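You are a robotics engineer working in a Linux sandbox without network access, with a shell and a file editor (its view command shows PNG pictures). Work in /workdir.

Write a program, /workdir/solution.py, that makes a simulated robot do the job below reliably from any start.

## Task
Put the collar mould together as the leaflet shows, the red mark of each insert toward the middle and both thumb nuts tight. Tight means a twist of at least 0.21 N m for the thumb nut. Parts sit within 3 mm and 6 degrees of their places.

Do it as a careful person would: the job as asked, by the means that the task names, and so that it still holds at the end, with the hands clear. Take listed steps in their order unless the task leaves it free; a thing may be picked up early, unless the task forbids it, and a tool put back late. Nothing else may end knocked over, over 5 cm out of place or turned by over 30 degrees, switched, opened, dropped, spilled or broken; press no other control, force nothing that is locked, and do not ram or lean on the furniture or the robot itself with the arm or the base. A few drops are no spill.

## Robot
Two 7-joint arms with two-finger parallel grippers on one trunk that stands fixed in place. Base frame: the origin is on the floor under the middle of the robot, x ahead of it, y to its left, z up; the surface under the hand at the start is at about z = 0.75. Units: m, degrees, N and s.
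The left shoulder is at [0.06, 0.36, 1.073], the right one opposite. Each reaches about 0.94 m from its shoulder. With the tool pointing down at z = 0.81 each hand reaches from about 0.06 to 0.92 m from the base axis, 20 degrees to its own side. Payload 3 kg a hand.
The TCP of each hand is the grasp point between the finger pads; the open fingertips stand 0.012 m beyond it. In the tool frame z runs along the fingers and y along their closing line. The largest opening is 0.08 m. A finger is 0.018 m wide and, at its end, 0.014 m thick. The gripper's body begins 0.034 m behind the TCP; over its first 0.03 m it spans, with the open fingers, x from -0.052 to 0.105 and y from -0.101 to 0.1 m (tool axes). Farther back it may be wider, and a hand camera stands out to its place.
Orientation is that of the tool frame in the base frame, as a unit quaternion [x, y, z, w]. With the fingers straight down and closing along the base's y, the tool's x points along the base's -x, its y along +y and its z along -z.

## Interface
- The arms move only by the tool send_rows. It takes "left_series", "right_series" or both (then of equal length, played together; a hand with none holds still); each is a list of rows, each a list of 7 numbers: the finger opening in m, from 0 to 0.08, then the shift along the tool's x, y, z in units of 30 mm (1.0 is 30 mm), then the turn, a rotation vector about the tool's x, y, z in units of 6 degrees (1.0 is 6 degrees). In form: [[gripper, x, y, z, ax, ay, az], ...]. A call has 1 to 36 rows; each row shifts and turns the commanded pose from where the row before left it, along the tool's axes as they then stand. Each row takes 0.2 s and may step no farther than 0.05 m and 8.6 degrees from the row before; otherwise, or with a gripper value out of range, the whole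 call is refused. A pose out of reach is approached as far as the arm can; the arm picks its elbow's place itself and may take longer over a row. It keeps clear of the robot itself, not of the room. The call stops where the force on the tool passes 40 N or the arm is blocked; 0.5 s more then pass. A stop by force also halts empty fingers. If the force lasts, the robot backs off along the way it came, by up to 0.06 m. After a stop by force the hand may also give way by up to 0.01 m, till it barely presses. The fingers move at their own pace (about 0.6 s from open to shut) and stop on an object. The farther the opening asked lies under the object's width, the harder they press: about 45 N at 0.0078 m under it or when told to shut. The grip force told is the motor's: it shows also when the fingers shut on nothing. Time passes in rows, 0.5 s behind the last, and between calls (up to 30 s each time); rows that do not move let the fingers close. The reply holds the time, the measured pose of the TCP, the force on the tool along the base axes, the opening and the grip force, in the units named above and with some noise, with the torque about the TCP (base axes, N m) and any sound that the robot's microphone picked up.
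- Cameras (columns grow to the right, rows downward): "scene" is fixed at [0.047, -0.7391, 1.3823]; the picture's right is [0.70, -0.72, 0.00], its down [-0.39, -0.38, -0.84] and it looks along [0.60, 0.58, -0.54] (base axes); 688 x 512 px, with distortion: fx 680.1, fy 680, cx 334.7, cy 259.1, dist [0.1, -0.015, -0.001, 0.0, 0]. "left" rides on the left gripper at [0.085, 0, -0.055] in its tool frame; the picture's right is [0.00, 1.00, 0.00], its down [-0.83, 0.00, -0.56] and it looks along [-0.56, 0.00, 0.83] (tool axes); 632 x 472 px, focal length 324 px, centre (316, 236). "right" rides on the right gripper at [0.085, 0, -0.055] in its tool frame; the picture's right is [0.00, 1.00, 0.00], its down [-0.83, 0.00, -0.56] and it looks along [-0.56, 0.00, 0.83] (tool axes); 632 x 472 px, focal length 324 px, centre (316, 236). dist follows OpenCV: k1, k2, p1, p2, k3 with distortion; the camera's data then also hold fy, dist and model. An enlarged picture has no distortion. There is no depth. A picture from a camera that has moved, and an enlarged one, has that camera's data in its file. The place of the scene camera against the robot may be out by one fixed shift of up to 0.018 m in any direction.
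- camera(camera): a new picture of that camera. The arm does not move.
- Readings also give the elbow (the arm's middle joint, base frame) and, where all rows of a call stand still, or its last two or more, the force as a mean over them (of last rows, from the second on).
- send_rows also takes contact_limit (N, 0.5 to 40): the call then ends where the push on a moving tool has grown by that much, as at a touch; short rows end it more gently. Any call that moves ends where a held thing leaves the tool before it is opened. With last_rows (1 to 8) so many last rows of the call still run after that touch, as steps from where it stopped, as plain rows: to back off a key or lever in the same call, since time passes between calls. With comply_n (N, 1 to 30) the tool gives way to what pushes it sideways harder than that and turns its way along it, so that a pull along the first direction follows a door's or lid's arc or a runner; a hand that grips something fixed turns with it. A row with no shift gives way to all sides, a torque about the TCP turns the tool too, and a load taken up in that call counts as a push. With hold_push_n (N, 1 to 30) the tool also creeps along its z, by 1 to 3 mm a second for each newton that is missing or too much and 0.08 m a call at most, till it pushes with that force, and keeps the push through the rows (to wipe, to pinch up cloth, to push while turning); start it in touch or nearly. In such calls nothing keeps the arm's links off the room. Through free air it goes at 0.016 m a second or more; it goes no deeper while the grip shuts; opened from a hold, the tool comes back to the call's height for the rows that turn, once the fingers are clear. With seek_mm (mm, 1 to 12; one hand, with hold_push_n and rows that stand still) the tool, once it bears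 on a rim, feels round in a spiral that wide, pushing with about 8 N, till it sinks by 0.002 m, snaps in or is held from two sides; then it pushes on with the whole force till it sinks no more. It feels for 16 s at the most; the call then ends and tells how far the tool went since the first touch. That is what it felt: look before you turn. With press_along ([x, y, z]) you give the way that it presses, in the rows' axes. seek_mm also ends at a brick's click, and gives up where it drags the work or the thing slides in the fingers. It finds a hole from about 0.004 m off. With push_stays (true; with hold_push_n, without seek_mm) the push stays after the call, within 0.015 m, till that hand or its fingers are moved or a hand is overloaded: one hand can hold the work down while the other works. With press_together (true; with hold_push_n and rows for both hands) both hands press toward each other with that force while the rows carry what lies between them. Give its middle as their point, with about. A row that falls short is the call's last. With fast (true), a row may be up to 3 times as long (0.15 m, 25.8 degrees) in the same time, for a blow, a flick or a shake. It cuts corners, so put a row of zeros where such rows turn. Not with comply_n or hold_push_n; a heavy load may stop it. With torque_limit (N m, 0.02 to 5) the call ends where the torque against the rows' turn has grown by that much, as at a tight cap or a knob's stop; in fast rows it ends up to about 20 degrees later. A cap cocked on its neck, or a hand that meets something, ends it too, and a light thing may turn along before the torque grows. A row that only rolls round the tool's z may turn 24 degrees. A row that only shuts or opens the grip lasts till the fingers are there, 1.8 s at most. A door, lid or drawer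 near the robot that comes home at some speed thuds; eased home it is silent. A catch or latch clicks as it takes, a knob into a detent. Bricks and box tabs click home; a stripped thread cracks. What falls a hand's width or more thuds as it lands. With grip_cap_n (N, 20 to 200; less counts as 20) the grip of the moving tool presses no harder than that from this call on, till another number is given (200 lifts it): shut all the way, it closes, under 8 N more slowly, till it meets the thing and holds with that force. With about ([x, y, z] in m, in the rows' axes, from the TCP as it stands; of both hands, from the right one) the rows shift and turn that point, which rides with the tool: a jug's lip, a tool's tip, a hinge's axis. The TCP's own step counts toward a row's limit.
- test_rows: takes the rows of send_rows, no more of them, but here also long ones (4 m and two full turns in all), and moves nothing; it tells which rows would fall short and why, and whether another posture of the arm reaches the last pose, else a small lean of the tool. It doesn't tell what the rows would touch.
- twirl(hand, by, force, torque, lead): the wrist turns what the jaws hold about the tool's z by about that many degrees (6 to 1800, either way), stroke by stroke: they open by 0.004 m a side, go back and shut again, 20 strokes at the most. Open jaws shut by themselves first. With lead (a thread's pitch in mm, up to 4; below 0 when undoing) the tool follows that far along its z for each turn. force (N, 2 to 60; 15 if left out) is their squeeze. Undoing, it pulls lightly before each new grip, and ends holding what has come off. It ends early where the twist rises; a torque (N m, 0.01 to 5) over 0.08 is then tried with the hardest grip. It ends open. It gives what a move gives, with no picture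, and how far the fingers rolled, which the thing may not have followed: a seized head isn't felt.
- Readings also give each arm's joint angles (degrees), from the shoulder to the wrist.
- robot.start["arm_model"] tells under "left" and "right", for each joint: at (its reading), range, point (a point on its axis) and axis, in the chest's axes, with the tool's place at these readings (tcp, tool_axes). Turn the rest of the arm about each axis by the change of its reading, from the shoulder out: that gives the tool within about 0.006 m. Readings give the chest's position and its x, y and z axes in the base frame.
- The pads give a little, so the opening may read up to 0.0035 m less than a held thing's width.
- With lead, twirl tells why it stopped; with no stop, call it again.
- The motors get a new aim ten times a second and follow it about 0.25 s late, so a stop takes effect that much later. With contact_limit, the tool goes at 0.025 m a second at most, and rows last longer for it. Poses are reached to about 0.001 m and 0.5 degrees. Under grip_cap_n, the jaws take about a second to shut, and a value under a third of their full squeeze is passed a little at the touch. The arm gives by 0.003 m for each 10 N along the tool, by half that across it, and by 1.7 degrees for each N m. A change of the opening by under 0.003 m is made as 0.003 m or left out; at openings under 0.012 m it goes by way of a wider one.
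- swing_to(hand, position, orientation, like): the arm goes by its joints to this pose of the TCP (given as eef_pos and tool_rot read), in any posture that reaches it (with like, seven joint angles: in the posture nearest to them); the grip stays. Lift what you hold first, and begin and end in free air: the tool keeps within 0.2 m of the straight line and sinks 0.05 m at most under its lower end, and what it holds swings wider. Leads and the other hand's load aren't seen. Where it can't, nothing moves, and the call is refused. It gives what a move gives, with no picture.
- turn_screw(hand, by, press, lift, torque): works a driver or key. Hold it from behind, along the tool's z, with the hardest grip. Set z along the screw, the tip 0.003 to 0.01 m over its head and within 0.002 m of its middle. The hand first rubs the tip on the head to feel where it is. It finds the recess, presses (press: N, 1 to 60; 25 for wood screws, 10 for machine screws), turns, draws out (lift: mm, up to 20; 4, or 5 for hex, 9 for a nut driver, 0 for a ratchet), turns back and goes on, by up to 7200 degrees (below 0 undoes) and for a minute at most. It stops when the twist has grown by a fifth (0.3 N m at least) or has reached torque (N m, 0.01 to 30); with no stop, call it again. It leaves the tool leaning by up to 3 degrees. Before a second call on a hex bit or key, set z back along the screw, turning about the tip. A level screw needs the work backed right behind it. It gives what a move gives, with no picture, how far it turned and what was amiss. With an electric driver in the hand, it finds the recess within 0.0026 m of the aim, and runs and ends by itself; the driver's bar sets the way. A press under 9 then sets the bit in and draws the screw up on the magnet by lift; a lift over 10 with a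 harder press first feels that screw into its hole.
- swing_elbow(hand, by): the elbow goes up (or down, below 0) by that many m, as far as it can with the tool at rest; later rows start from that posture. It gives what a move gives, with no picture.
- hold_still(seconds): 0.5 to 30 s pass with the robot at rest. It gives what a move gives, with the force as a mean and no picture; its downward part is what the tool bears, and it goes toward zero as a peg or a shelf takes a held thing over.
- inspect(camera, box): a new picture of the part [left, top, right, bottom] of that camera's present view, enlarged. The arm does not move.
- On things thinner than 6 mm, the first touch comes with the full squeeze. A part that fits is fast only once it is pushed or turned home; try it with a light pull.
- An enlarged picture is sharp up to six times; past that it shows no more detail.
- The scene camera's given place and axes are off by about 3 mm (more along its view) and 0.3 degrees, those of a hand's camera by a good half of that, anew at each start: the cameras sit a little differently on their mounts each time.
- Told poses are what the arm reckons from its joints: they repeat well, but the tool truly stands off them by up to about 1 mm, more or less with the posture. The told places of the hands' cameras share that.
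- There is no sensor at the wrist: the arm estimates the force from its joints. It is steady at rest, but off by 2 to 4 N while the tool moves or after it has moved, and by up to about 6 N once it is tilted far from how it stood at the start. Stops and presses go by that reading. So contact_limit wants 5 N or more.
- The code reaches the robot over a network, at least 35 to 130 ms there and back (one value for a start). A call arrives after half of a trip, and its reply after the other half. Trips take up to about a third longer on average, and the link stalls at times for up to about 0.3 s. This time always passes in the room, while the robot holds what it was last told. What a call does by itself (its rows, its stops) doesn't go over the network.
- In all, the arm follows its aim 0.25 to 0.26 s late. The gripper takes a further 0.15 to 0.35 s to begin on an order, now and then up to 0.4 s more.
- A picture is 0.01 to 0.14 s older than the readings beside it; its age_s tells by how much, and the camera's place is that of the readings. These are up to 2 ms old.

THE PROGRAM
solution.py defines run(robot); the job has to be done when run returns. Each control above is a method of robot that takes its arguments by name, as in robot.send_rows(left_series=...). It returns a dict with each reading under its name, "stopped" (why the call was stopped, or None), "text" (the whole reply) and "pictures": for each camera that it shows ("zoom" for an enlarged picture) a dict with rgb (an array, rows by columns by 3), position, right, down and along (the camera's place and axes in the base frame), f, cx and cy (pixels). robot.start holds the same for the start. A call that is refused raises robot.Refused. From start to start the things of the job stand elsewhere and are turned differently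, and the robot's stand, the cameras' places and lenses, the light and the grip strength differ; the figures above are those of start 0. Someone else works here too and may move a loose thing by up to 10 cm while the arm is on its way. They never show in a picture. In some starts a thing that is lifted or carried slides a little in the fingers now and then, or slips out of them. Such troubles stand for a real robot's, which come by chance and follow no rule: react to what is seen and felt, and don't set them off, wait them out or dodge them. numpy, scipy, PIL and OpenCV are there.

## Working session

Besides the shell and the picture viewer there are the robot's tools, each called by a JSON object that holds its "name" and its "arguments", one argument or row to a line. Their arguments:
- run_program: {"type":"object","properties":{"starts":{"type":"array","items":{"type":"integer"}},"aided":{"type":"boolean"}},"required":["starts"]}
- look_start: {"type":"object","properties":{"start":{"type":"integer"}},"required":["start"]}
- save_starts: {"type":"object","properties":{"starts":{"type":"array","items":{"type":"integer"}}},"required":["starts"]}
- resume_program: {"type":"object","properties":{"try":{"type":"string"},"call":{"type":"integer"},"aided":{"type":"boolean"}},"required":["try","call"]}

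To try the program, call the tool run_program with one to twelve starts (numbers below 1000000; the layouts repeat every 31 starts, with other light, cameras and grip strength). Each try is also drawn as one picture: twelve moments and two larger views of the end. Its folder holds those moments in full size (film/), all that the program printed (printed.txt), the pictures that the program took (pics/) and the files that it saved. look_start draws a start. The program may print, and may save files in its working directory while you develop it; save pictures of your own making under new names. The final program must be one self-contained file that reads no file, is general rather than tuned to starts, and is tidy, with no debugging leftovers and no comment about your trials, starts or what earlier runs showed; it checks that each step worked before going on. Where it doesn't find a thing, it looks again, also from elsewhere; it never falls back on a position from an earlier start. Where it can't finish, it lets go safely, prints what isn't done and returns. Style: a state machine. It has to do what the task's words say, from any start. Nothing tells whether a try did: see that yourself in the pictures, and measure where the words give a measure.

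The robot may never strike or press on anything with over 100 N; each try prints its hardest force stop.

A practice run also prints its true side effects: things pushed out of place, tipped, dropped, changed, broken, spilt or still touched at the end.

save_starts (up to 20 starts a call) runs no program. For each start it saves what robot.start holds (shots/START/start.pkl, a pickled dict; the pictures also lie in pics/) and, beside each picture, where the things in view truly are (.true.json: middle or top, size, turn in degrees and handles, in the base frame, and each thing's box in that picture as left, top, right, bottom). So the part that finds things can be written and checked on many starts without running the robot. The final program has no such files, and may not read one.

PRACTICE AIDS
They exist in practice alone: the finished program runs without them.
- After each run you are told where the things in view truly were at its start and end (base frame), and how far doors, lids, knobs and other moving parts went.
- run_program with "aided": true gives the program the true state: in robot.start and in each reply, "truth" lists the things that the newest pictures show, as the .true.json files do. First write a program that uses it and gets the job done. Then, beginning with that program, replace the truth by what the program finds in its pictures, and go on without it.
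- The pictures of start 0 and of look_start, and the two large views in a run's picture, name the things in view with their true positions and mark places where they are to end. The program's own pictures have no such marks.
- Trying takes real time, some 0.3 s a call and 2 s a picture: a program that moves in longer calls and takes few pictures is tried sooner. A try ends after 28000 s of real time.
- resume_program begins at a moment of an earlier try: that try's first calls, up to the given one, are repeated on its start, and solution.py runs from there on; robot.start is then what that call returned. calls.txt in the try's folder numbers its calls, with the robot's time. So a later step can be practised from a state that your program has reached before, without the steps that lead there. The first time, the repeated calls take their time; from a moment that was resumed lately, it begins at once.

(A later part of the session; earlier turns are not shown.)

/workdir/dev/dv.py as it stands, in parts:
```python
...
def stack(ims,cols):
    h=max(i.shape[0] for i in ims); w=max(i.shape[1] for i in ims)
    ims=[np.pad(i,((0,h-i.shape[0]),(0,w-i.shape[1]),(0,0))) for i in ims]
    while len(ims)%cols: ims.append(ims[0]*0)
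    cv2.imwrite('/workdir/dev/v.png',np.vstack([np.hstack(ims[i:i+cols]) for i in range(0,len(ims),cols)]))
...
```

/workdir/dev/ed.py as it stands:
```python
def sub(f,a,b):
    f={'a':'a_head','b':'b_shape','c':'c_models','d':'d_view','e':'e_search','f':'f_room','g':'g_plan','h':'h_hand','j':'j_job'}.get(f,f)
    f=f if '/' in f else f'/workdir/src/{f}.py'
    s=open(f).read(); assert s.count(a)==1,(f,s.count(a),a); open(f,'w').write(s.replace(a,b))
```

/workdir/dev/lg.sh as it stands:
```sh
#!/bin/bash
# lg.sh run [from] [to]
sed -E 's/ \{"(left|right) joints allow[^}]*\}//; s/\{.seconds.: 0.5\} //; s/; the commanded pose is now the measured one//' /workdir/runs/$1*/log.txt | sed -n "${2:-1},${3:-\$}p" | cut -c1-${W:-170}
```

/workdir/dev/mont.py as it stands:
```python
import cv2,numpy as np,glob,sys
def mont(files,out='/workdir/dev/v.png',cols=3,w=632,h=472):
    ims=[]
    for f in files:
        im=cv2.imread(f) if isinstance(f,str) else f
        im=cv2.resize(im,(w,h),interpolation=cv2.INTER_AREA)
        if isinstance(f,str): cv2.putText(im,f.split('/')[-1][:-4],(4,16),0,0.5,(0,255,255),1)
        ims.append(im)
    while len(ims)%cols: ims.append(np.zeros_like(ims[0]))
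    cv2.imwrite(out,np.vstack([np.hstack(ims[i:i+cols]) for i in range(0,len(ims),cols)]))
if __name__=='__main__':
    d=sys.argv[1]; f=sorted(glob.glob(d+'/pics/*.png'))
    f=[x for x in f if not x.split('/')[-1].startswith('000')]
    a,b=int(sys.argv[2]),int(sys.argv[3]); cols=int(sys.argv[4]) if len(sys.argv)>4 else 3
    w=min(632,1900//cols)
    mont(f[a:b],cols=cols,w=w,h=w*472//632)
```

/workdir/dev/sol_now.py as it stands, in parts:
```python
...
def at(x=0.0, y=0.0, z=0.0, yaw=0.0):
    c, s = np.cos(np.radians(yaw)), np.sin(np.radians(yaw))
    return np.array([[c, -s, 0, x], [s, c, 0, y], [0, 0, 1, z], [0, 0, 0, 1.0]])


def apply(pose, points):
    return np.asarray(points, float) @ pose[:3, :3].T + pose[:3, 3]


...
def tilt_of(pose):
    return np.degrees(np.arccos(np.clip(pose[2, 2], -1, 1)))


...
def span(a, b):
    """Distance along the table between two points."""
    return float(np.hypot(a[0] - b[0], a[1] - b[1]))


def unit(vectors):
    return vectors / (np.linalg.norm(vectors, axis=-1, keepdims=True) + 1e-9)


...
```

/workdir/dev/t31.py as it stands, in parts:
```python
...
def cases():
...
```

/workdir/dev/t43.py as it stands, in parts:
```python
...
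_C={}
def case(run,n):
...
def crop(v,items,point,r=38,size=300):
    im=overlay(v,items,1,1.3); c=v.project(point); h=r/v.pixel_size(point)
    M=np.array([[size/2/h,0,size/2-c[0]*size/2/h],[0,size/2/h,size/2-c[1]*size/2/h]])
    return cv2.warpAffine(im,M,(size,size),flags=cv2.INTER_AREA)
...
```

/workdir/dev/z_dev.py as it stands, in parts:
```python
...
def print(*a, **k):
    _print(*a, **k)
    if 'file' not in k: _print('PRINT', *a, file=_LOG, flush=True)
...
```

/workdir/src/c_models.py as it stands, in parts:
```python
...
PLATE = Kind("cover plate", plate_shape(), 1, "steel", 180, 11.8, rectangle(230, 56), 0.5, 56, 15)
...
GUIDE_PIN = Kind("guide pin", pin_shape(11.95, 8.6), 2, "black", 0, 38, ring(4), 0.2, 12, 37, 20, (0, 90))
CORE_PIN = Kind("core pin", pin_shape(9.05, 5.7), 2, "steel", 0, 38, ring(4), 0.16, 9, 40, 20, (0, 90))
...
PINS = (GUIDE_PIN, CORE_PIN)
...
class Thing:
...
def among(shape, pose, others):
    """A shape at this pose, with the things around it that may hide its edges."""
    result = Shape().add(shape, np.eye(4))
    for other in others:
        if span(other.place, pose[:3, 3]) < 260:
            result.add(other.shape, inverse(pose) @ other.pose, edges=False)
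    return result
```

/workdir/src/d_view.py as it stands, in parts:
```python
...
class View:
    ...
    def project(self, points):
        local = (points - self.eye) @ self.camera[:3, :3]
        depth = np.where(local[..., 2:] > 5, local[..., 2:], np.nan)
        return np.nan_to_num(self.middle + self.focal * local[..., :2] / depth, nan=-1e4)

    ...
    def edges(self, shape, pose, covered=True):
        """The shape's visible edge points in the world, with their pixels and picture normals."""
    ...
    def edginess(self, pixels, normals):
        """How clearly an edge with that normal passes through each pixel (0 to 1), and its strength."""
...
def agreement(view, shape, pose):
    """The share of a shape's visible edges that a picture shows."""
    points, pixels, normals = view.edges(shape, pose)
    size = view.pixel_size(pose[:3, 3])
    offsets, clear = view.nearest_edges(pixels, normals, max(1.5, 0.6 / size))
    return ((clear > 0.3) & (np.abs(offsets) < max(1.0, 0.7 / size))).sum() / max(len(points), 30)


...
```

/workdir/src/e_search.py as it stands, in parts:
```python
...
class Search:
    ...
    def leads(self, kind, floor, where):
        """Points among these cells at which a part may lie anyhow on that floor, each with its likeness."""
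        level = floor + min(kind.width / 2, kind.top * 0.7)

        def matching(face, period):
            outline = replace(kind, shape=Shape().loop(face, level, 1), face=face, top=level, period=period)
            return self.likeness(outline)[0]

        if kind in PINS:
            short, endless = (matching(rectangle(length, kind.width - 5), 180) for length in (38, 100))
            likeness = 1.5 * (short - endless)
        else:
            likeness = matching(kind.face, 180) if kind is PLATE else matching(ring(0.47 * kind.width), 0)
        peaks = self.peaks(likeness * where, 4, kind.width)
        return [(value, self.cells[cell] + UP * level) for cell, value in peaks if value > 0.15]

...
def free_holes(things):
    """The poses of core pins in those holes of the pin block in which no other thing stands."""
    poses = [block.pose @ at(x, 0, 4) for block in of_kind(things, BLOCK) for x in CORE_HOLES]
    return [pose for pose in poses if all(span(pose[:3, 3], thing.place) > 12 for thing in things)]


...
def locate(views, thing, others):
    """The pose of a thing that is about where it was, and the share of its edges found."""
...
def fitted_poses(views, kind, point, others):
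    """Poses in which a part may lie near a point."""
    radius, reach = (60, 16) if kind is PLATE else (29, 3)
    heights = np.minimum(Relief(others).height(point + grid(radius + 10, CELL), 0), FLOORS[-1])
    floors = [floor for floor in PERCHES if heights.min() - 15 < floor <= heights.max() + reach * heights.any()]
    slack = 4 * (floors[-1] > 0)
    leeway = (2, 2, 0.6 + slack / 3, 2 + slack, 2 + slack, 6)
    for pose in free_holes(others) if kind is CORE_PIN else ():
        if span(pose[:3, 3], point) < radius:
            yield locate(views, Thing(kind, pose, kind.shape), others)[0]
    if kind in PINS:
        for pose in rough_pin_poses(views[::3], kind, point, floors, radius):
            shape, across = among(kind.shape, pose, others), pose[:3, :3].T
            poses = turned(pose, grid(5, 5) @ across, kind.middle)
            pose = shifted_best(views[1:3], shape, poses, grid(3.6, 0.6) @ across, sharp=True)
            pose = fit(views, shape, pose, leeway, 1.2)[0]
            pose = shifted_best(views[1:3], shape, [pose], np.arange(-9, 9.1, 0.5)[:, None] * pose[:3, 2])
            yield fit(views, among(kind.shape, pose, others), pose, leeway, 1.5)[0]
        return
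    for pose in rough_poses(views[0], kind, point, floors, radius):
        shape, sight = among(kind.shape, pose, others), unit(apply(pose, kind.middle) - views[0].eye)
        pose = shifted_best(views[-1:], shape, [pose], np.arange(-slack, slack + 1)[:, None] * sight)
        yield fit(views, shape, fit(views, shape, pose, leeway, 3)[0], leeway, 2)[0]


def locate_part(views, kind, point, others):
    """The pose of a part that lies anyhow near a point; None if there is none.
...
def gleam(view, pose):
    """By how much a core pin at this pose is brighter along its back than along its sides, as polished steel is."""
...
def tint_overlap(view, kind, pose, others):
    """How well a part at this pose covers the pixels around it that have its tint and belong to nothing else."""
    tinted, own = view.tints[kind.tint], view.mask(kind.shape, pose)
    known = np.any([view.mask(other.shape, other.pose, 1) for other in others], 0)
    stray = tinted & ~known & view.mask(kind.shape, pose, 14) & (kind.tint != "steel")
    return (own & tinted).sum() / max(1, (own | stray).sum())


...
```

```bash
cd /workdir; cat dev/t43.py; cat dev/t73.py; cat dev/dv.py; W=200 dev/lg.sh 048_start225 281 297
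```

```text
from dv import *
import time
K={k.name:k for k in KINDS}
_C={}
def case(run,n):
    if run not in _C: _C[run]=(pickle.load(open(f'/workdir/runs/{run}/sh.pkl','rb')),pickle.load(open(f'/workdir/runs/{run}/cases.pkl','rb')))
    S,C=_C[run]; idx,name,point,others,filled,res=C[n]
    V=[View(*S[i][1:5]) for i in idx]
    ms=Shape().add(BASE.shape,np.eye(4))
    for k,off in filled: ms.add(K[k].shape,off)
    O=[Thing(K[k],p,ms if k==BASE.name else K[k].shape) for k,p in others]
    T={tuple(t['centre']):t for i in idx for t in S[i][5] if t['name']==name}
    T=[(np.array(t['centre'])*1000-TABLE_ORIGIN,t['tilt']) for t in T.values()]
    return V,K[name],point,O,res,T
def ncases(run):
    case(run,0); return len(_C[run][1])
def crop(v,items,point,r=38,size=300):
    im=overlay(v,items,1,1.3); c=v.project(point); h=r/v.pixel_size(point)
    M=np.array([[size/2/h,0,size/2-c[0]*size/2/h],[0,size/2/h,size/2-c[1]*size/2/h]])
    return cv2.warpAffine(im,M,(size,size),flags=cv2.INTER_AREA)
if __name__=='__main__':
    ims=[]
    for s,n in ((0,11),(2,3),(2,6),(0,4),(0,6),(0,13),(15,7),(15,12)):
        V,kind,point,O,res,T=case(f'029_start{s}',n); m=apply(res,kind.middle)
        ims+=[crop(V[1],[(kind.shape,res)],m),crop(V[2],[(kind.shape,res)],m)]
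    stack(ims,4)
from t43 import *
import time, types
# hover choice around the pin that lay beside the base
V,kind,point,O,res,T=case('047_start215',7)
class H:
    def __init__(s,side): s.side=side; s.pose=resting_tool(side); s.grip=60
    def route(s,*a): return []
    def reaches(s,p): return True
    def travel(s,t,r): s.pose=t
j=Job.__new__(Job); j.things=O; j.hands={s:H(s) for s in SHOULDERS}; j.hand=j.hands['right']; j.searches=0; j.shunned=[]; j.room=np.array([[540,-380],[830,420.]])
P=at(726,2,0,37)@at_rest(GUIDE_PIN,90); sh=among(GUIDE_PIN.shape,P,O)
for pt in (point,np.array([715,1.5,25]),np.array([692,51,40.])):
  for s in (0,1,2):
    j.searches=s; o=[]
    for again in (False,True):
        t=time.time(); j.hover(pt,again); eye=apply(j.hand.pose,CAMERA)
        o.append((j.hand.side,round(yaw_of(j.hand.pose)),len(sh.seen_from(apply(inverse(P),eye))[0]),round(time.time()-t,2)))
    print(pt,s,o)
for run,n in (('047_start228',2),('047_start228',6),('047_start228',10),('047_start218',0),('047_start228',18),('030_start11',2)):
    V,kind,point,O,res,T=case(run,n); r=locate_part(V,kind,point,O); print(run,n,None if r is None else apply(r,kind.middle).round(),T)
import glob,pickle,json,sys,os
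src=''.join(open(f).read() for f in sorted(glob.glob('/workdir/src/[a-z]_*.py')))
DBG=[]
exec(compile(src,'sol','exec'))
from mont import mont
def mkview(t,opening=80.,mount=None):
    return View(t[1],frame(t[2]*1000-TABLE_ORIGIN,t[3]),opening,mount)
def startview(s,side):
    r=pickle.load(open(f'/workdir/shots/{s}/start.pkl','rb'))
    return View(r['pictures'][side],frame(np.array(r[side+'_eef_pos'])*1000-TABLE_ORIGIN,Rotation.from_quat(r[side+'_tool_rot']).as_matrix()),r[side+'_opening']*1000)
def rect(v,pose,xr,yr,s=10,gain=1.5,g=5):
    xs=np.arange(xr[0],xr[1],1/s); ys=np.arange(yr[1],yr[0],-1/s)
    X=np.stack(np.broadcast_arrays(xs[None,:],ys[:,None],0.),-1)
    im=np.clip(sample(v.rgb,v.project(apply(pose,X)))*gain,0,255).astype(np.uint8)[:,:,::-1].copy()
    for x in np.arange(np.ceil(xr[0]/g)*g,xr[1],g):
        u=int(round((x-xr[0])*s))
        if x%max(2*g,10 if s<10 else 0)==0: cv2.putText(im,'%d'%x,(u-8,12),0,.4,(0,255,255))
        for y in np.arange(np.ceil(yr[0]/g)*g,yr[1],g):
            w=int(round((yr[1]-y)*s)); cv2.circle(im,(u,w),1,(0,255,255),-1)
            if u<g*s and y%(2*g)==0: cv2.putText(im,'%d'%y,(2,w+4),0,.4,(0,255,255))
    return im
def overlay(v,items,k=1,gain=1.4,covered=True):
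    im=cv2.resize(np.clip(v.rgb*gain,0,255).astype(np.uint8)[:,:,::-1],None,fx=k,fy=k,interpolation=cv2.INTER_CUBIC)
    for shape,pose in items:
        for u in v.edges(shape,pose,covered)[1]:
            cv2.circle(im,tuple(np.round(((u+.5)*k-.5)*16).astype(int)),14,(0,255,0),-1,cv2.LINE_AA,4)
    return im
def stack(ims,cols):
    h=max(i.shape[0] for i in ims); w=max(i.shape[1] for i in ims)
    ims=[np.pad(i,((0,h-i.shape[0]),(0,w-i.shape[1]),(0,0))) for i in ims]
    while len(ims)%cols: ims.append(ims[0]*0)
    cv2.imwrite('/workdir/dev/v.png',np.vstack([np.hstack(ims[i:i+cols]) for i in range(0,len(ims),cols)]))
from scipy.optimize import least_squares
def refine(make,par,data,iters=4,window=.9,fixed=(),sig=3.):
    """data: list of (views,pose,leeway,axes,covered,args); jointly adjusts the shape's numbers and the poses"""
    par=dict(par); keys=[k for k in par if k not in fixed]; poses=[d[1] for d in data]; p0=dict(par)
    for it in range(iters):
        H=np.eye(len(keys))/sig**2; b=np.array([p0[k]-par[k] for k in keys])/sig**2; fr=[]
        for n,(views,start,lee,axes,cov,args) in enumerate(data):
            sh=make(par,*args); poses[n],q=fit(views,sh,poses[n],lee,1.2,axes,cov); pose=poses[n]; fr.append(q)
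            alts=[make({**par,k:par[k]+.01},*args) for k in keys]
            Js=[];Ks=[];os_=[];ws=[]
            for v in views:
                eye=apply(inverse(pose),v.eye)
                def allpts(s):
                    t=Shape(); t.points,t.tangents,t.sunken,t.stems=s.points,s.tangents,s.sunken,s.stems; return t.seen_from(eye)
                P,T=allpts(sh); sunk=np.r_[sh.sunken,np.zeros(len(P)-len(sh.sunken),bool)]
                vis=sunk|~sh.hides(P,eye,-.4); W=apply(pose,P); px=v.project(W); vis&=v.inside(px)
                if cov: vis&=~v.cover.hides(W,v.eye,1.)
                if vis.sum()<6: continue
                W=W[vis]; px=px[vis]; nr=unit(v.project(W+.2*T[vis]@pose[:3,:3].T)-px)[:,::-1]*[-1,1]
                size=v.pixel_size(W.mean(0)); win=max(1.5,window/size); o,c=v.nearest_edges(px,nr,win)
                sl=np.stack([((v.project(W+.1*a)-px)*nr).sum(1)*10 for a in np.eye(3)],1)
                Js.append(np.hstack([sl@axes,np.radians(np.cross(W-pose[:3,3],sl))@axes]))
                K=[]
                for a in alts:
                    Q=allpts(a)[0]
                    K.append(((v.project(apply(pose,Q[vis]))-px)*nr).sum(1)*100 if len(Q)==len(P) else np.zeros(len(px)))
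                Ks.append(np.stack(K,1)); os_.append(o); ws.append(c/(1+(o/(.5*win))**2)**2/(4*max(1,.4/size)**2))
            if not Js: continue
            J=np.vstack(Js);K=np.vstack(Ks);o=np.concatenate(os_);w=np.concatenate(ws)
            lee=np.array(lee,float)+1e-6; A=J.T@(J*w[:,None])+np.diag(1/lee**2); B=J.T@(K*w[:,None])
            ch=np.r_[axes.T@(pose[:3,3]-start[:3,3]),axes.T@turn_vector(pose[:3,:3]@start[:3,:3].T)]
            H+=K.T@(K*w[:,None])-B.T@np.linalg.solve(A,B); b+=K.T@(w*o)-B.T@np.linalg.solve(A,J.T@(w*o)-ch/lee**2)
        d=np.linalg.solve(H,b)
        for k,x in zip(keys,d): par[k]+=float(np.clip(x,-.7,.7))
        print({k:round(x,2) for k,x in par.items()},'found %.2f min %.2f'%(np.mean(fr),np.min(fr)))
    return par,poses
np.set_printoptions(precision=2,suppress=True,linewidth=200)
def side_of(t): return t[1].get('camera') or None
def tpose(t):
    return at(t['centre'][0]*1000,t['centre'][1]*1000,round(t['foot_top_z'][0]*1000-750),t['yaw'])
_M={}
def mount_of(s,side):
    if (s,side) not in _M: _M[s,side]=find_mount([startview(s,side)])
    return _M[s,side]
def best_side(t,s):
    """which hand took this stored picture"""
    v=mkview(t); return v
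KIND={'mould base':'base','cavity insert':'insert','core pin':'core pin','guide pin':'guide pin','cover plate':'plate','sprue bush':'bush','thumb nut':'nut','pin block':'block','leaflet':'leaflet'}
def tp(t): return tpose(t)@at(0,-96,0) if t['name']=='leaflet' else tpose(t)
def load_surveys():
    out=[]
    for s,ms,T in pickle.load(open('/workdir/dev/sv.pkl','rb')):
        S=pickle.load(open(f'/workdir/runs/009_start{s}/sh.pkl','rb'))
        out.append((s,[mkview(t,80,m) for t,m in zip(S,ms)],T))
    return out
    PART case 1 core pin None at [716.8  31.8  34.5] in base [60.1 14.7 34.5] truth off [ -23.8 -219.8  -14.5] tilt 0
HUNT t=330 call 243
  #245 339.3 r send_4  (696.5 -82.2 113.2 y29.8 t0.5) o59.6 g0 F[-1  0 -1] T-0.04 el[ 318 -291  511]   
  #246 340.7 r send_4  (683.4 -187.4 105.1 y-0.0 t0.4) o59.6 g0 F[0 0 0] T0.01 el[ 299 -320  541]   
  #247 341.8 r hold_0 (683.5 -187.7 104.8 y0.2 t0.5) o59.6 g0 F[ 0  0 -1] T0.02 el[ 300 -319  541]   
  #251 343.6 r send_4  (685.5 -192.5 105.0 y30.1 t0.2) o59.6 g0 F[0 0 0] T0.02 el[ 304 -337  539]   
  #252 345.1 r send_4  (687.0 -195.4 105.6 y59.9 t0.3) o59.6 g0 F[-1  0 -2] T0.05 el[ 307 -351  536]   
  #253 346.2 r swing0 {'by': 0.2} (687.3 -195.3 105.5 y59.7 t0.1) o59.6 g0 F[ 0 -1 -2] T0.01 el[ 300 -323  541]   
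  #254 347.4 r hold_0 (687.2 -195.5 105.4 y59.7 t0.1) o59.6 g0 F[ 0 -1 -2] T0.01 el[ 300 -323  541]   
    PART case 2 core pin None at [ 692.5 -187.5   20.5] in base [-154.4  -36.8   20.5] truth off [ 0.5 -0.5 -0.5] tilt 0
HUNT t=347 call 256
  #258 356.3 r send_4  (676.9 -124.0 112.4 y29.7 t0.0) o59.6 g0 F[-1 -1 -1] T0.00 el[ 295 -285  538]   
  #259 357.7 r send_4  (664.7 -53.0 119.7 y0.1 t0.1) o59.6 g0 F[ 1  0 -1] T-0.09 el[ 287 -248  529]   
  #260 358.8 r hold_0 (664.4 -52.2 119.8 y0.5 t0.2) o59.6 g0 F[ 1  0 -2] T-0.08 el[ 287 -248  529]   
  #264 360.7 r send_4  (668.2 -47.5 119.3 y-30.3 t0.2) o59.6 g0 F[-1 -2 -2] T0.02 el[ 283 -233  525]   
  #265 362.1 r send_4  (669.8 -43.6 120.1 y-59.7 t0.1) o59.6 g0 F[0 0 0] T-0.13 el[ 279 -220  521]   
  #266 363.3 r hold_0 (669.9 -43.7 120.4 y-59.7 t0.1) o59.6 g0 F[-1 -1  0] T-0.13 el[ 279 -220  521]   
```

```bash
cd /workdir/dev; cat > t74.py <<'E'
from t43 import *
ims=[]
for n in (2,17,23,47):
    V,kind,point,O,res,T=case('048_start225',n)
    P=at(693,-188,0)
    print(n,point,res is not None,T)
    sh=among(kind.shape,P,O)
    P2=locate(V[1:3],Thing(kind,P,kind.shape),O)[0]
    print('  true pose shares',[round(agreement(v,sh,P2),2) for v in V],P2[:3,3],'overlap',[round(tint_overlap(v,kind,P2,O),2) for v in V[::3]],'gleam',[round(gleam(v,P2),2) for v in V[1:3]])
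    for pose in fitted_poses(V,kind,point,O):
        s=[round(agreement(v,among(kind.shape,pose,O),pose),2) for v in V]
        if min(np.mean(s[:2]),np.mean(s[2:]))>.3: print('    ',apply(pose,kind.middle),round(tilt_of(pose)),s)
    m=apply(P,kind.middle)
    ims+=[crop(v,[],m) for v in V]
stack(ims,4)
E
python t74.py
```

```text
2 [ 692.5 -187.5   20.5] False [(array([ 818., -245.,   24.]), 0), (array([ 693., -188.,   20.]), 0)]
  true pose shares [np.float64(0.81), np.float64(0.93), np.float64(0.75), np.float64(0.63)] [ 693.44 -187.86   -0.47] overlap [np.float64(1.0), np.float64(1.0)] gleam [np.float32(0.0), np.float32(0.0)]
     [ 678.96 -188.28   43.03] 65 [np.float64(0.45), np.float64(0.53), np.float64(0.39), np.float64(0.32)]
     [ 692.22 -189.87   19.76] 8 [np.float64(0.44), np.float64(0.46), np.float64(0.59), np.float64(0.53)]
     [ 677.4  -187.06   42.37] 71 [np.float64(0.52), np.float64(0.56), np.float64(0.35), np.float64(0.34)]
17 [ 692.5 -187.5   20.5] False [(array([698., -63.,  36.]), 0), (array([ 693., -188.,   20.]), 0)]
  true pose shares [np.float64(0.79), np.float64(0.95), np.float64(0.77), np.float64(0.64)] [ 693.29 -188.03   -0.1 ] overlap [np.float64(1.0), np.float64(1.0)] gleam [np.float32(0.0), np.float32(0.0)]
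     [ 692.14 -189.75   20.34] 6 [np.float64(0.41), np.float64(0.49), np.float64(0.67), np.float64(0.53)]
23 [ 692.5 -187.5   20.5] False [(array([698., -63.,  36.]), 0), (array([ 693., -188.,   20.]), 0)]
  true pose shares [np.float64(0.67), np.float64(0.75), np.float64(0.78), np.float64(0.52)] [ 693.38 -187.8    -0.24] overlap [np.float64(1.0), np.float64(1.0)] gleam [np.float32(0.0), np.float32(0.0)]
47 [ 692.5 -187.5   20.5] True [(array([698., -63.,  36.]), 0), (array([ 693., -188.,   20.]), 0)]
  true pose shares [np.float64(0.67), np.float64(0.79), np.float64(0.78), np.float64(0.65)] [ 693.32 -187.86   -0.01] overlap [np.float64(1.0), np.float64(1.0)] gleam [np.float32(0.04), np.float32(0.0)]
     [ 693.35 -187.93   20.52] 0 [np.float64(0.68), np.float64(0.84), np.float64(0.79), np.float64(0.65)]
```

View /workdir/dev/v.png

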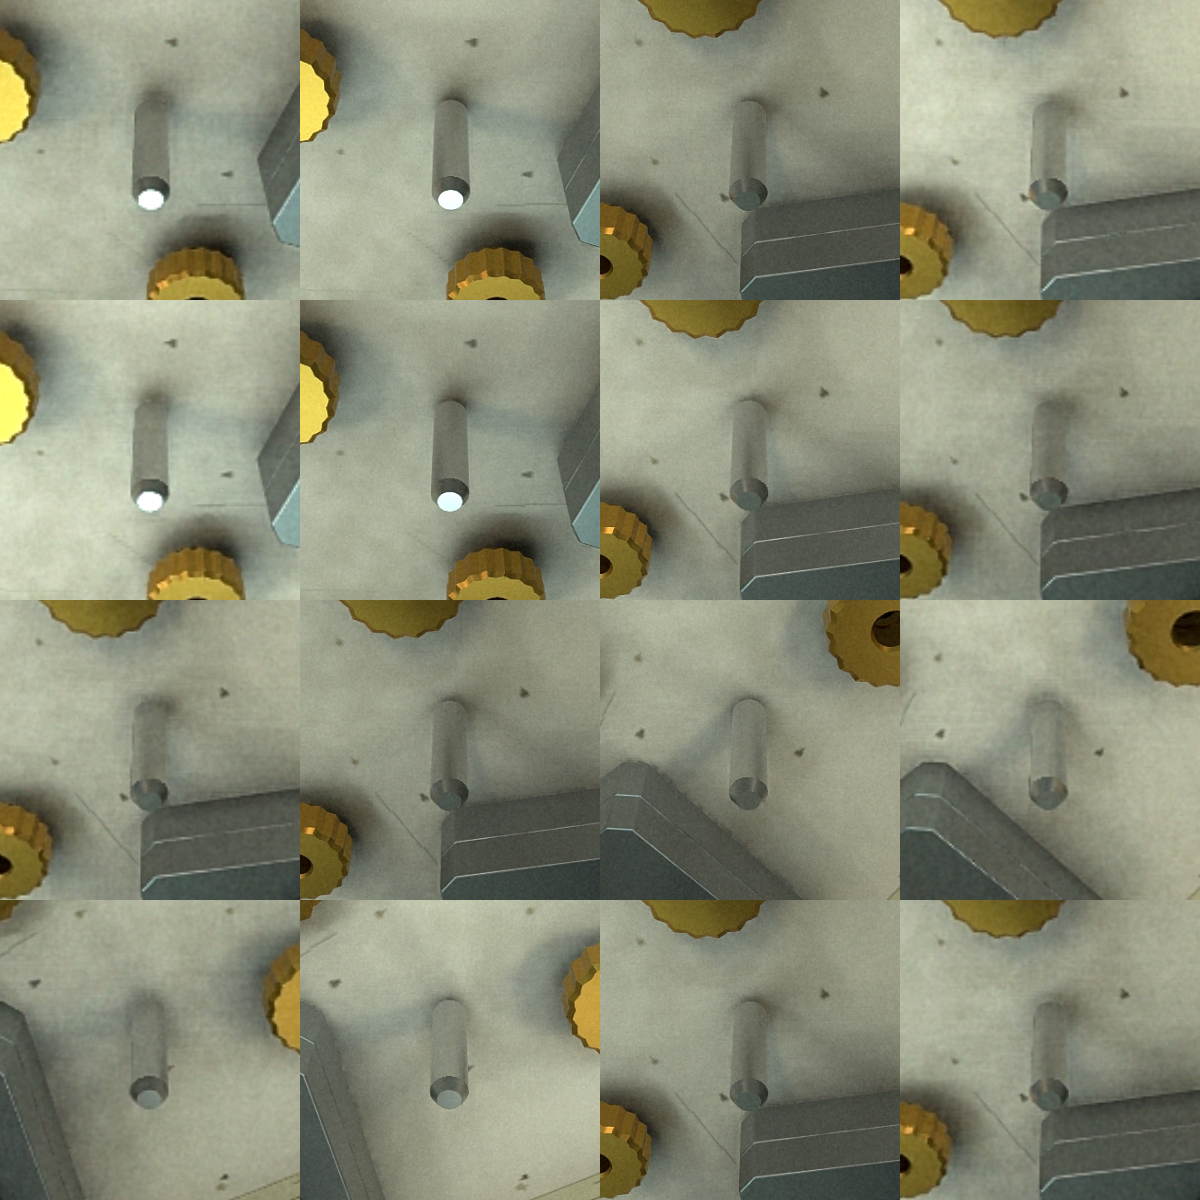

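```bash
cd /workdir/dev; python - <<'E'
from ed import sub
sub('e','''    for pose in free_holes(others) if kind is CORE_PIN else ():
        if span(pose[:3, 3], point) < radius:
            yield locate(views, Thing(kind, pose, kind.shape), others)[0]
    if kind in PINS:
''','''    if kind in PINS:
        for pose in [at(*point[:2])] + (free_holes(others) if kind is CORE_PIN else []):
            if span(pose[:3, 3], point) < radius:
                yield locate(views, Thing(kind, pose, kind.shape), others)[0]
''')
E
cat > t74.py <<'E'
from t43 import *
ims=[]
for n in (2,17,23,15,21,27,36,43):
    V,kind,point,O,res,T=case('048_start225',n)
    r=locate_part(V,kind,point,O)
    print(n,point,None if r is None else (apply(r,kind.middle),round(tilt_of(r))))
    if n in (15,21,27,43):
        print('  shares',[round(agreement(v,among(kind.shape,r,O),r),2) for v in V],'overlap',[round(tint_overlap(v,kind,r,O),2) for v in V[::3]],'gleam',[round(gleam(v,r),2) for v in V[1:3]])
        m=apply(r,kind.middle)
        ims+=[crop(V[0],[],m,80),crop(V[1],[(kind.shape,r)],m),crop(V[2],[(kind.shape,r)],m),crop(V[3],[],m,80)]
stack(ims,4)
E
python t74.py
```

```text
2 [ 692.5 -187.5   20.5] (array([ 693.49, -187.87,   19.89]), 0)
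17 [ 692.5 -187.5   20.5] (array([ 693.3 , -188.04,   20.37]), 0)
23 [ 692.5 -187.5   20.5] (array([ 693.4 , -187.8 ,   20.23]), 0)
15 [594.25 429.25   4.5 ] (array([596.97, 409.8 ,   0.95]), 91)
  shares [np.float64(0.43), np.float64(0.43), np.float64(0.43), np.float64(0.44)] overlap [np.float64(1.0), np.float64(1.0)] gleam [np.float32(0.26), np.float32(0.33)]
21 [931.75 184.25  21.5 ] (array([921.95, 167.41,   8.95]), 75)
  shares [np.float64(0.43), np.float64(0.5), np.float64(0.52), np.float64(0.48)] overlap [np.float64(1.0), np.float64(1.0)] gleam [np.float32(0.36), np.float32(0.34)]
27 [597.09 412.01   1.84] (array([596.54, 411.13,   3.45]), 96)
  shares [np.float64(0.47), np.float64(0.43), np.float64(0.47), np.float64(0.44)] overlap [np.float64(1.0), np.float64(1.0)] gleam [np.float32(0.19), np.float32(0.25)]
36 [931.75 184.25  21.5 ] (array([921.32, 167.78,   9.54]), 75)
43 [931.75 186.75  21.5 ] (array([923.66, 164.54,   7.58]), 90)
  shares [np.float64(0.45), np.float64(0.5), np.float64(0.47), np.float64(0.39)] overlap [np.float64(1.0), np.float64(1.0)] gleam [np.float32(0.38), np.float32(0.34)]
```

View /workdir/dev/v.png

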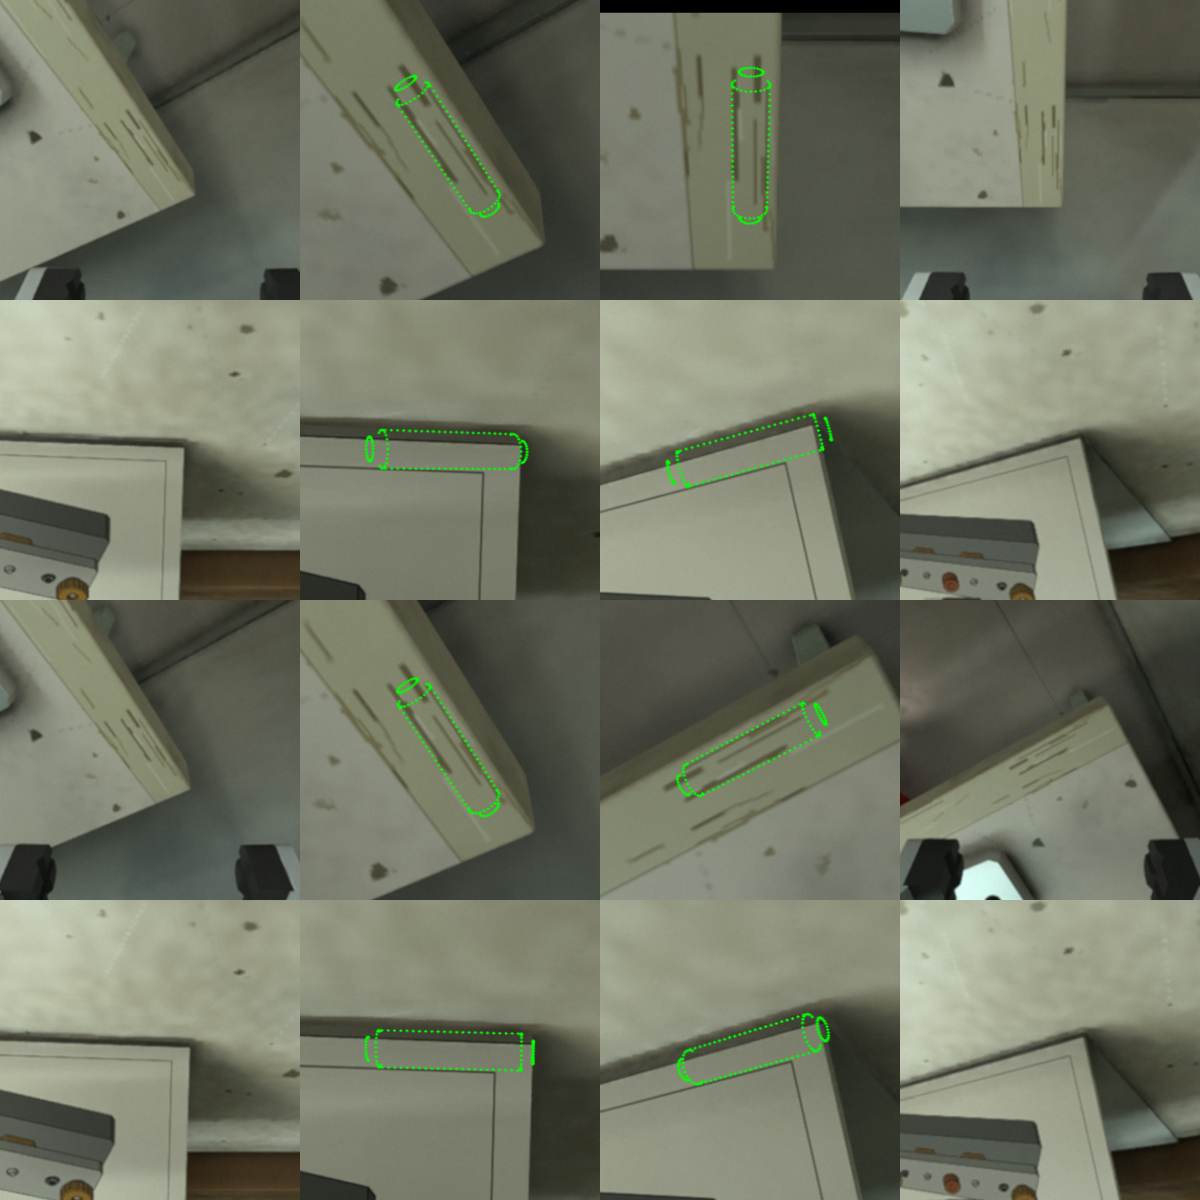

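```bash
cd /workdir/dev; cat > t75.py <<'E'
from t43 import *
import glob,os
import t43
def ends(v,pose,O):
    # share of the edges that run across the pin
    sh=among(CORE_PIN.shape,pose,O)
    pts,px,nr=v.edges(sh,pose)
    if len(px)<6: return 0
    d=unit(v.project(apply(pose,CORE_PIN.middle)+pose[:3,2])-v.project(apply(pose,CORE_PIN.middle)))
    e=v.edginess(px,nr)[0]
    a=np.abs(nr@d)>.6
    return e[a].mean() if a.sum()>2 else -1
for f in sorted(glob.glob('/workdir/runs/04[3-8]*/cases.pkl')+glob.glob('/workdir/runs/03*/cases.pkl')):
    run=f.split('/')[-2]
    try: C=pickle.load(open(f,'rb'))
    except Exception as e: continue
    idx=[n for n,c in enumerate(C) if c[1]=='core pin' and c[5] is not None]
    for n in idx:
        try: V,kind,point,O,res,T=case(run,n)
        except Exception as e: print(run,n,e); continue
        if len(V)<4: continue
        m=apply(res,kind.middle); d=min([np.linalg.norm(m-t[0]) for t in T]+[999])
        s=[agreement(v,among(kind.shape,res,O),res) for v in V]
        share=min(np.mean(s[:2]),np.mean(s[-2:]))
        if share<.66: print(run,n,'TRUE ' if d<6 else 'false','%.2f'%share,'gleam %.2f'%min(gleam(v,res) for v in V[1:3]),'ends',np.round([ends(v,res,O) for v in V[1:3]],2),m.round(),round(tilt_of(res)),flush=True)
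    t43._C.clear()
E
timeout 500 python t75.py 2>&1 | sort -k3,3 -k4,4n | head -120; sed -n '/def edginess/,/^def /p;/^def agreement/,/^def /p' ../src/d_view.py
```

```text
034_start20 45 TRUE  0.52 gleam 0.15 ends [0.23 0.22] [ 560. -166.    4.] 91
047_start218 0 TRUE  0.52 gleam 0.25 ends [0.34 0.24] [759. -91.  36.] 88
048_start224 0 TRUE  0.52 gleam 0.30 ends [0.18 0.45] [653.  76.  41.] 78
047_start215 2 TRUE  0.53 gleam 0.43 ends [0.32 0.5 ] [ 583. -247.    5.] 90
030_start5 4 TRUE  0.55 gleam 0.41 ends [0.26 0.26] [600. 257.   5.] 84
034_start5 20 TRUE  0.56 gleam 0.75 ends [0.45 0.37] [ 571. -180.    5.] 90
044_start131 1 TRUE  0.56 gleam 0.57 ends [0.37 0.36] [633. 297.   6.] 92
030_start11 2 TRUE  0.59 gleam 1.08 ends [0.18 0.46] [688.  78.  45.] 75
047_start215 3 TRUE  0.60 gleam 0.18 ends [0.29 0.5 ] [ 631. -179.    5.] 94
047_start220 1 TRUE  0.61 gleam 0.01 ends [0.1  0.56] [537. -55.   4.] 90
044_start131 0 TRUE  0.62 gleam 0.00 ends [0.24 0.37] [613. -80.   5.] 92
047_start215 1 TRUE  0.62 gleam 0.38 ends [0.48 0.4 ] [747. -55.   3.] 87
047_start228 18 TRUE  0.62 gleam 0.26 ends [0.34 0.41] [649.  21.   5.] 90
047_start220 0 TRUE  0.63 gleam 0.71 ends [0.4  0.36] [ 623. -314.    3.] 90
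048_start224 2 TRUE  0.63 gleam 0.47 ends [0.39 0.47] [649. 360.   3.] 93
034_start5 21 TRUE  0.64 gleam 0.48 ends [0.48 0.36] [ 481. -242.    5.] 90
047_start228 19 TRUE  0.64 gleam 0.68 ends [0.3  0.47] [770. 312.   5.] 90
048_start226 37 TRUE  0.64 gleam 0.03 ends [0.62 0.69] [616.  51.  20.] 0
030_start5 0 TRUE  0.65 gleam 0.16 ends [0.32 0.43] [510. -76.   5.] 90
030_start5 3 TRUE  0.65 gleam 1.01 ends [0.33 0.4 ] [475.   5.   5.] 91
047_start218 1 TRUE  0.65 gleam 0.67 ends [0.46 0.4 ] [ 663. -174.    5.] 90
047_start215 4 TRUE  0.66 gleam 0.67 ends [0.51 0.34] [614. 165.   4.] 91
048_start221 0 TRUE  0.66 gleam 0.09 ends [0.34 0.32] [ 668. -162.    5.] 88
047_start212 96 false 0.43 gleam 0.17 ends [0.02 0.02] [ 619. -130.   20.] 91
048_start225 15 false 0.43 gleam 0.26 ends [0.01 0.01] [597. 410.   1.] 91
048_start225 28 false 0.43 gleam 0.20 ends [0.01 0.02] [596. 411.   4.] 96
048_start225 43 false 0.43 gleam 0.34 ends [0.28 0.18] [924. 165.   8.] 90
048_start225 26 false 0.44 gleam 0.17 ends [0.04 0.08] [597. 416.   2.] 86
048_start225 27 false 0.45 gleam 0.19 ends [0.03 0.03] [597. 411.   3.] 96
048_start225 36 false 0.45 gleam 0.33 ends [0.13 0.19] [921. 168.  10.] 75
047_start228 3 false 0.47 gleam 0.82 ends [0.5  0.28] [648.  67.   9.] 92
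048_start225 21 false 0.47 gleam 0.34 ends [0.11 0.15] [922. 167.   9.] 75
047_start212 97 false 0.48 gleam 0.17 ends [0.   0.11] [ 620. -156.    9.] 68
    def edginess(self, pixels, normals):
        """How clearly an edge with that normal passes through each pixel (0 to 1), and its strength."""
        du, dv = sample(self.slope_u, pixels), sample(self.slope_v, pixels)
        nu, nv = normals[..., :1], normals[..., 1:]
        across = ((du * nu + dv * nv) ** 2).sum(-1)
        along = ((du * nv - dv * nu) ** 2).sum(-1)
        clear = np.maximum(across - 3 * along, 0) / (across + along + (3.5 * self.grain) ** 2)
        return clear, np.sqrt(across)

    def edge_layers(self, count):
        """For that many directions of the normal, how clearly an edge passes close to each pixel."""
        energy = (self.slope_u ** 2 + self.slope_v ** 2).sum(2)
        for nu, nv in ring(1.0, sides=2 * count)[:count].astype(np.float32):
            across = ((self.slope_u * nu + self.slope_v * nv) ** 2).sum(2)
            yield cv2.dilate(np.maximum(4 * across - 3 * energy, 0) / (energy + (3.5 * self.grain) ** 2), None)

    def nearest_edges(self, pixels, normals, reach):
        """For each pixel, the offset along its normal to the likeliest edge, and how clear that is."""
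        steps = np.arange(-np.ceil(reach) - 1, np.ceil(reach) + 1.1, 0.5)
        clear, strength = self.edginess(pixels[:, None] + steps[:, None] * normals[:, None], normals[:, None])
        before, here, after = strength[:, :-2], strength[:, 1:-1], strength[:, 2:]
        merit = clear[:, 1:-1] * here ** 0.3 * ((here >= before) & (here > after))
        best = np.argmax(merit * np.exp(-(steps[1:-1] / reach) ** 2), 1)
        rows = np.arange(len(pixels))
        before, here, after = before[rows, best], here[rows, best], after[rows, best]
        fine = 0.25 * (before - after) / np.minimum(before - 2 * here + after, -1e-9)
        return steps[best + 1] + np.clip(fine, -0.25, 0.25), clear[rows, best + 1] * (merit[rows, best] > 0)


def fit(views, shape, pose, leeway, reach=2.0, axes=np.eye(3), covered=True):
def agreement(view, shape, pose):
    """The share of a shape's visible edges that a picture shows."""
    points, pixels, normals = view.edges(shape, pose)
    size = view.pixel_size(pose[:3, 3])
    offsets, clear = view.nearest_edges(pixels, normals, max(1.5, 0.6 / size))
    return ((clear > 0.3) & (np.abs(offsets) < max(1.0, 0.7 / size))).sum() / max(len(points), 30)


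def shifted_best(views, shape, poses, shifts, covered=True, sharp=False):
```

```bash
cd /workdir/dev; python - <<'E'
from ed import sub
sub('e','{CORE_PIN: 0.42, GUIDE_PIN: 0.48, PLATE: 0.5}','{CORE_PIN: 0.5, GUIDE_PIN: 0.48, PLATE: 0.5}')
E
cat > t76.py <<'E'
from t43 import *
import glob,os
import t43
N=0
for f in sorted(glob.glob('/workdir/runs/04[4-8]*/cases.pkl')):
    run=f.split('/')[-2]
    try: C=pickle.load(open(f,'rb'))
    except Exception as e: continue
    idx=[n for n,c in enumerate(C) if 'pin' in c[1]][:40]
    for n in idx:
        V,kind,point,O,res,T=case(run,n)
        if len(V)<4: continue
        N+=1
        r=locate(V,Thing(kind,at(*point[:2]),kind.shape),O)[0]
        m=apply(r,kind.middle); d=min([np.linalg.norm(m-t[0]) for t in T]+[999])
        s=[agreement(v,among(kind.shape,r,O),r) for v in V]
        share=min(np.mean(s[:2]),np.mean(s[-2:]))
        if share>.36: print(run,n,kind.name,'TRUE ' if d<6 else 'false','%.2f'%share,m.round(),round(d),flush=True)
    t43._C.clear()
print(N)
E
timeout 550 python t76.py 2>&1 | tail -60
```

```text
047_start228 12 guide pin false 0.39 [925.  70.  21.] 10
048_start223 0 core pin TRUE  0.84 [ 653. -201.   20.] 1
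048_start225 2 core pin TRUE  0.71 [ 693. -188.   20.] 1
048_start225 10 core pin false 0.38 [945.  50.  20.] 321
048_start225 17 core pin TRUE  0.72 [ 693. -188.   20.] 0
048_start225 23 core pin TRUE  0.65 [ 693. -188.   20.] 1
048_start225 30 core pin TRUE  0.67 [ 693. -188.   20.] 0
048_start225 39 core pin TRUE  0.66 [ 693. -188.   20.] 0
048_start226 0 core pin TRUE  0.70 [616.  50.  21.] 1
048_start226 37 core pin TRUE  0.62 [616.  51.  20.] 1
212
```

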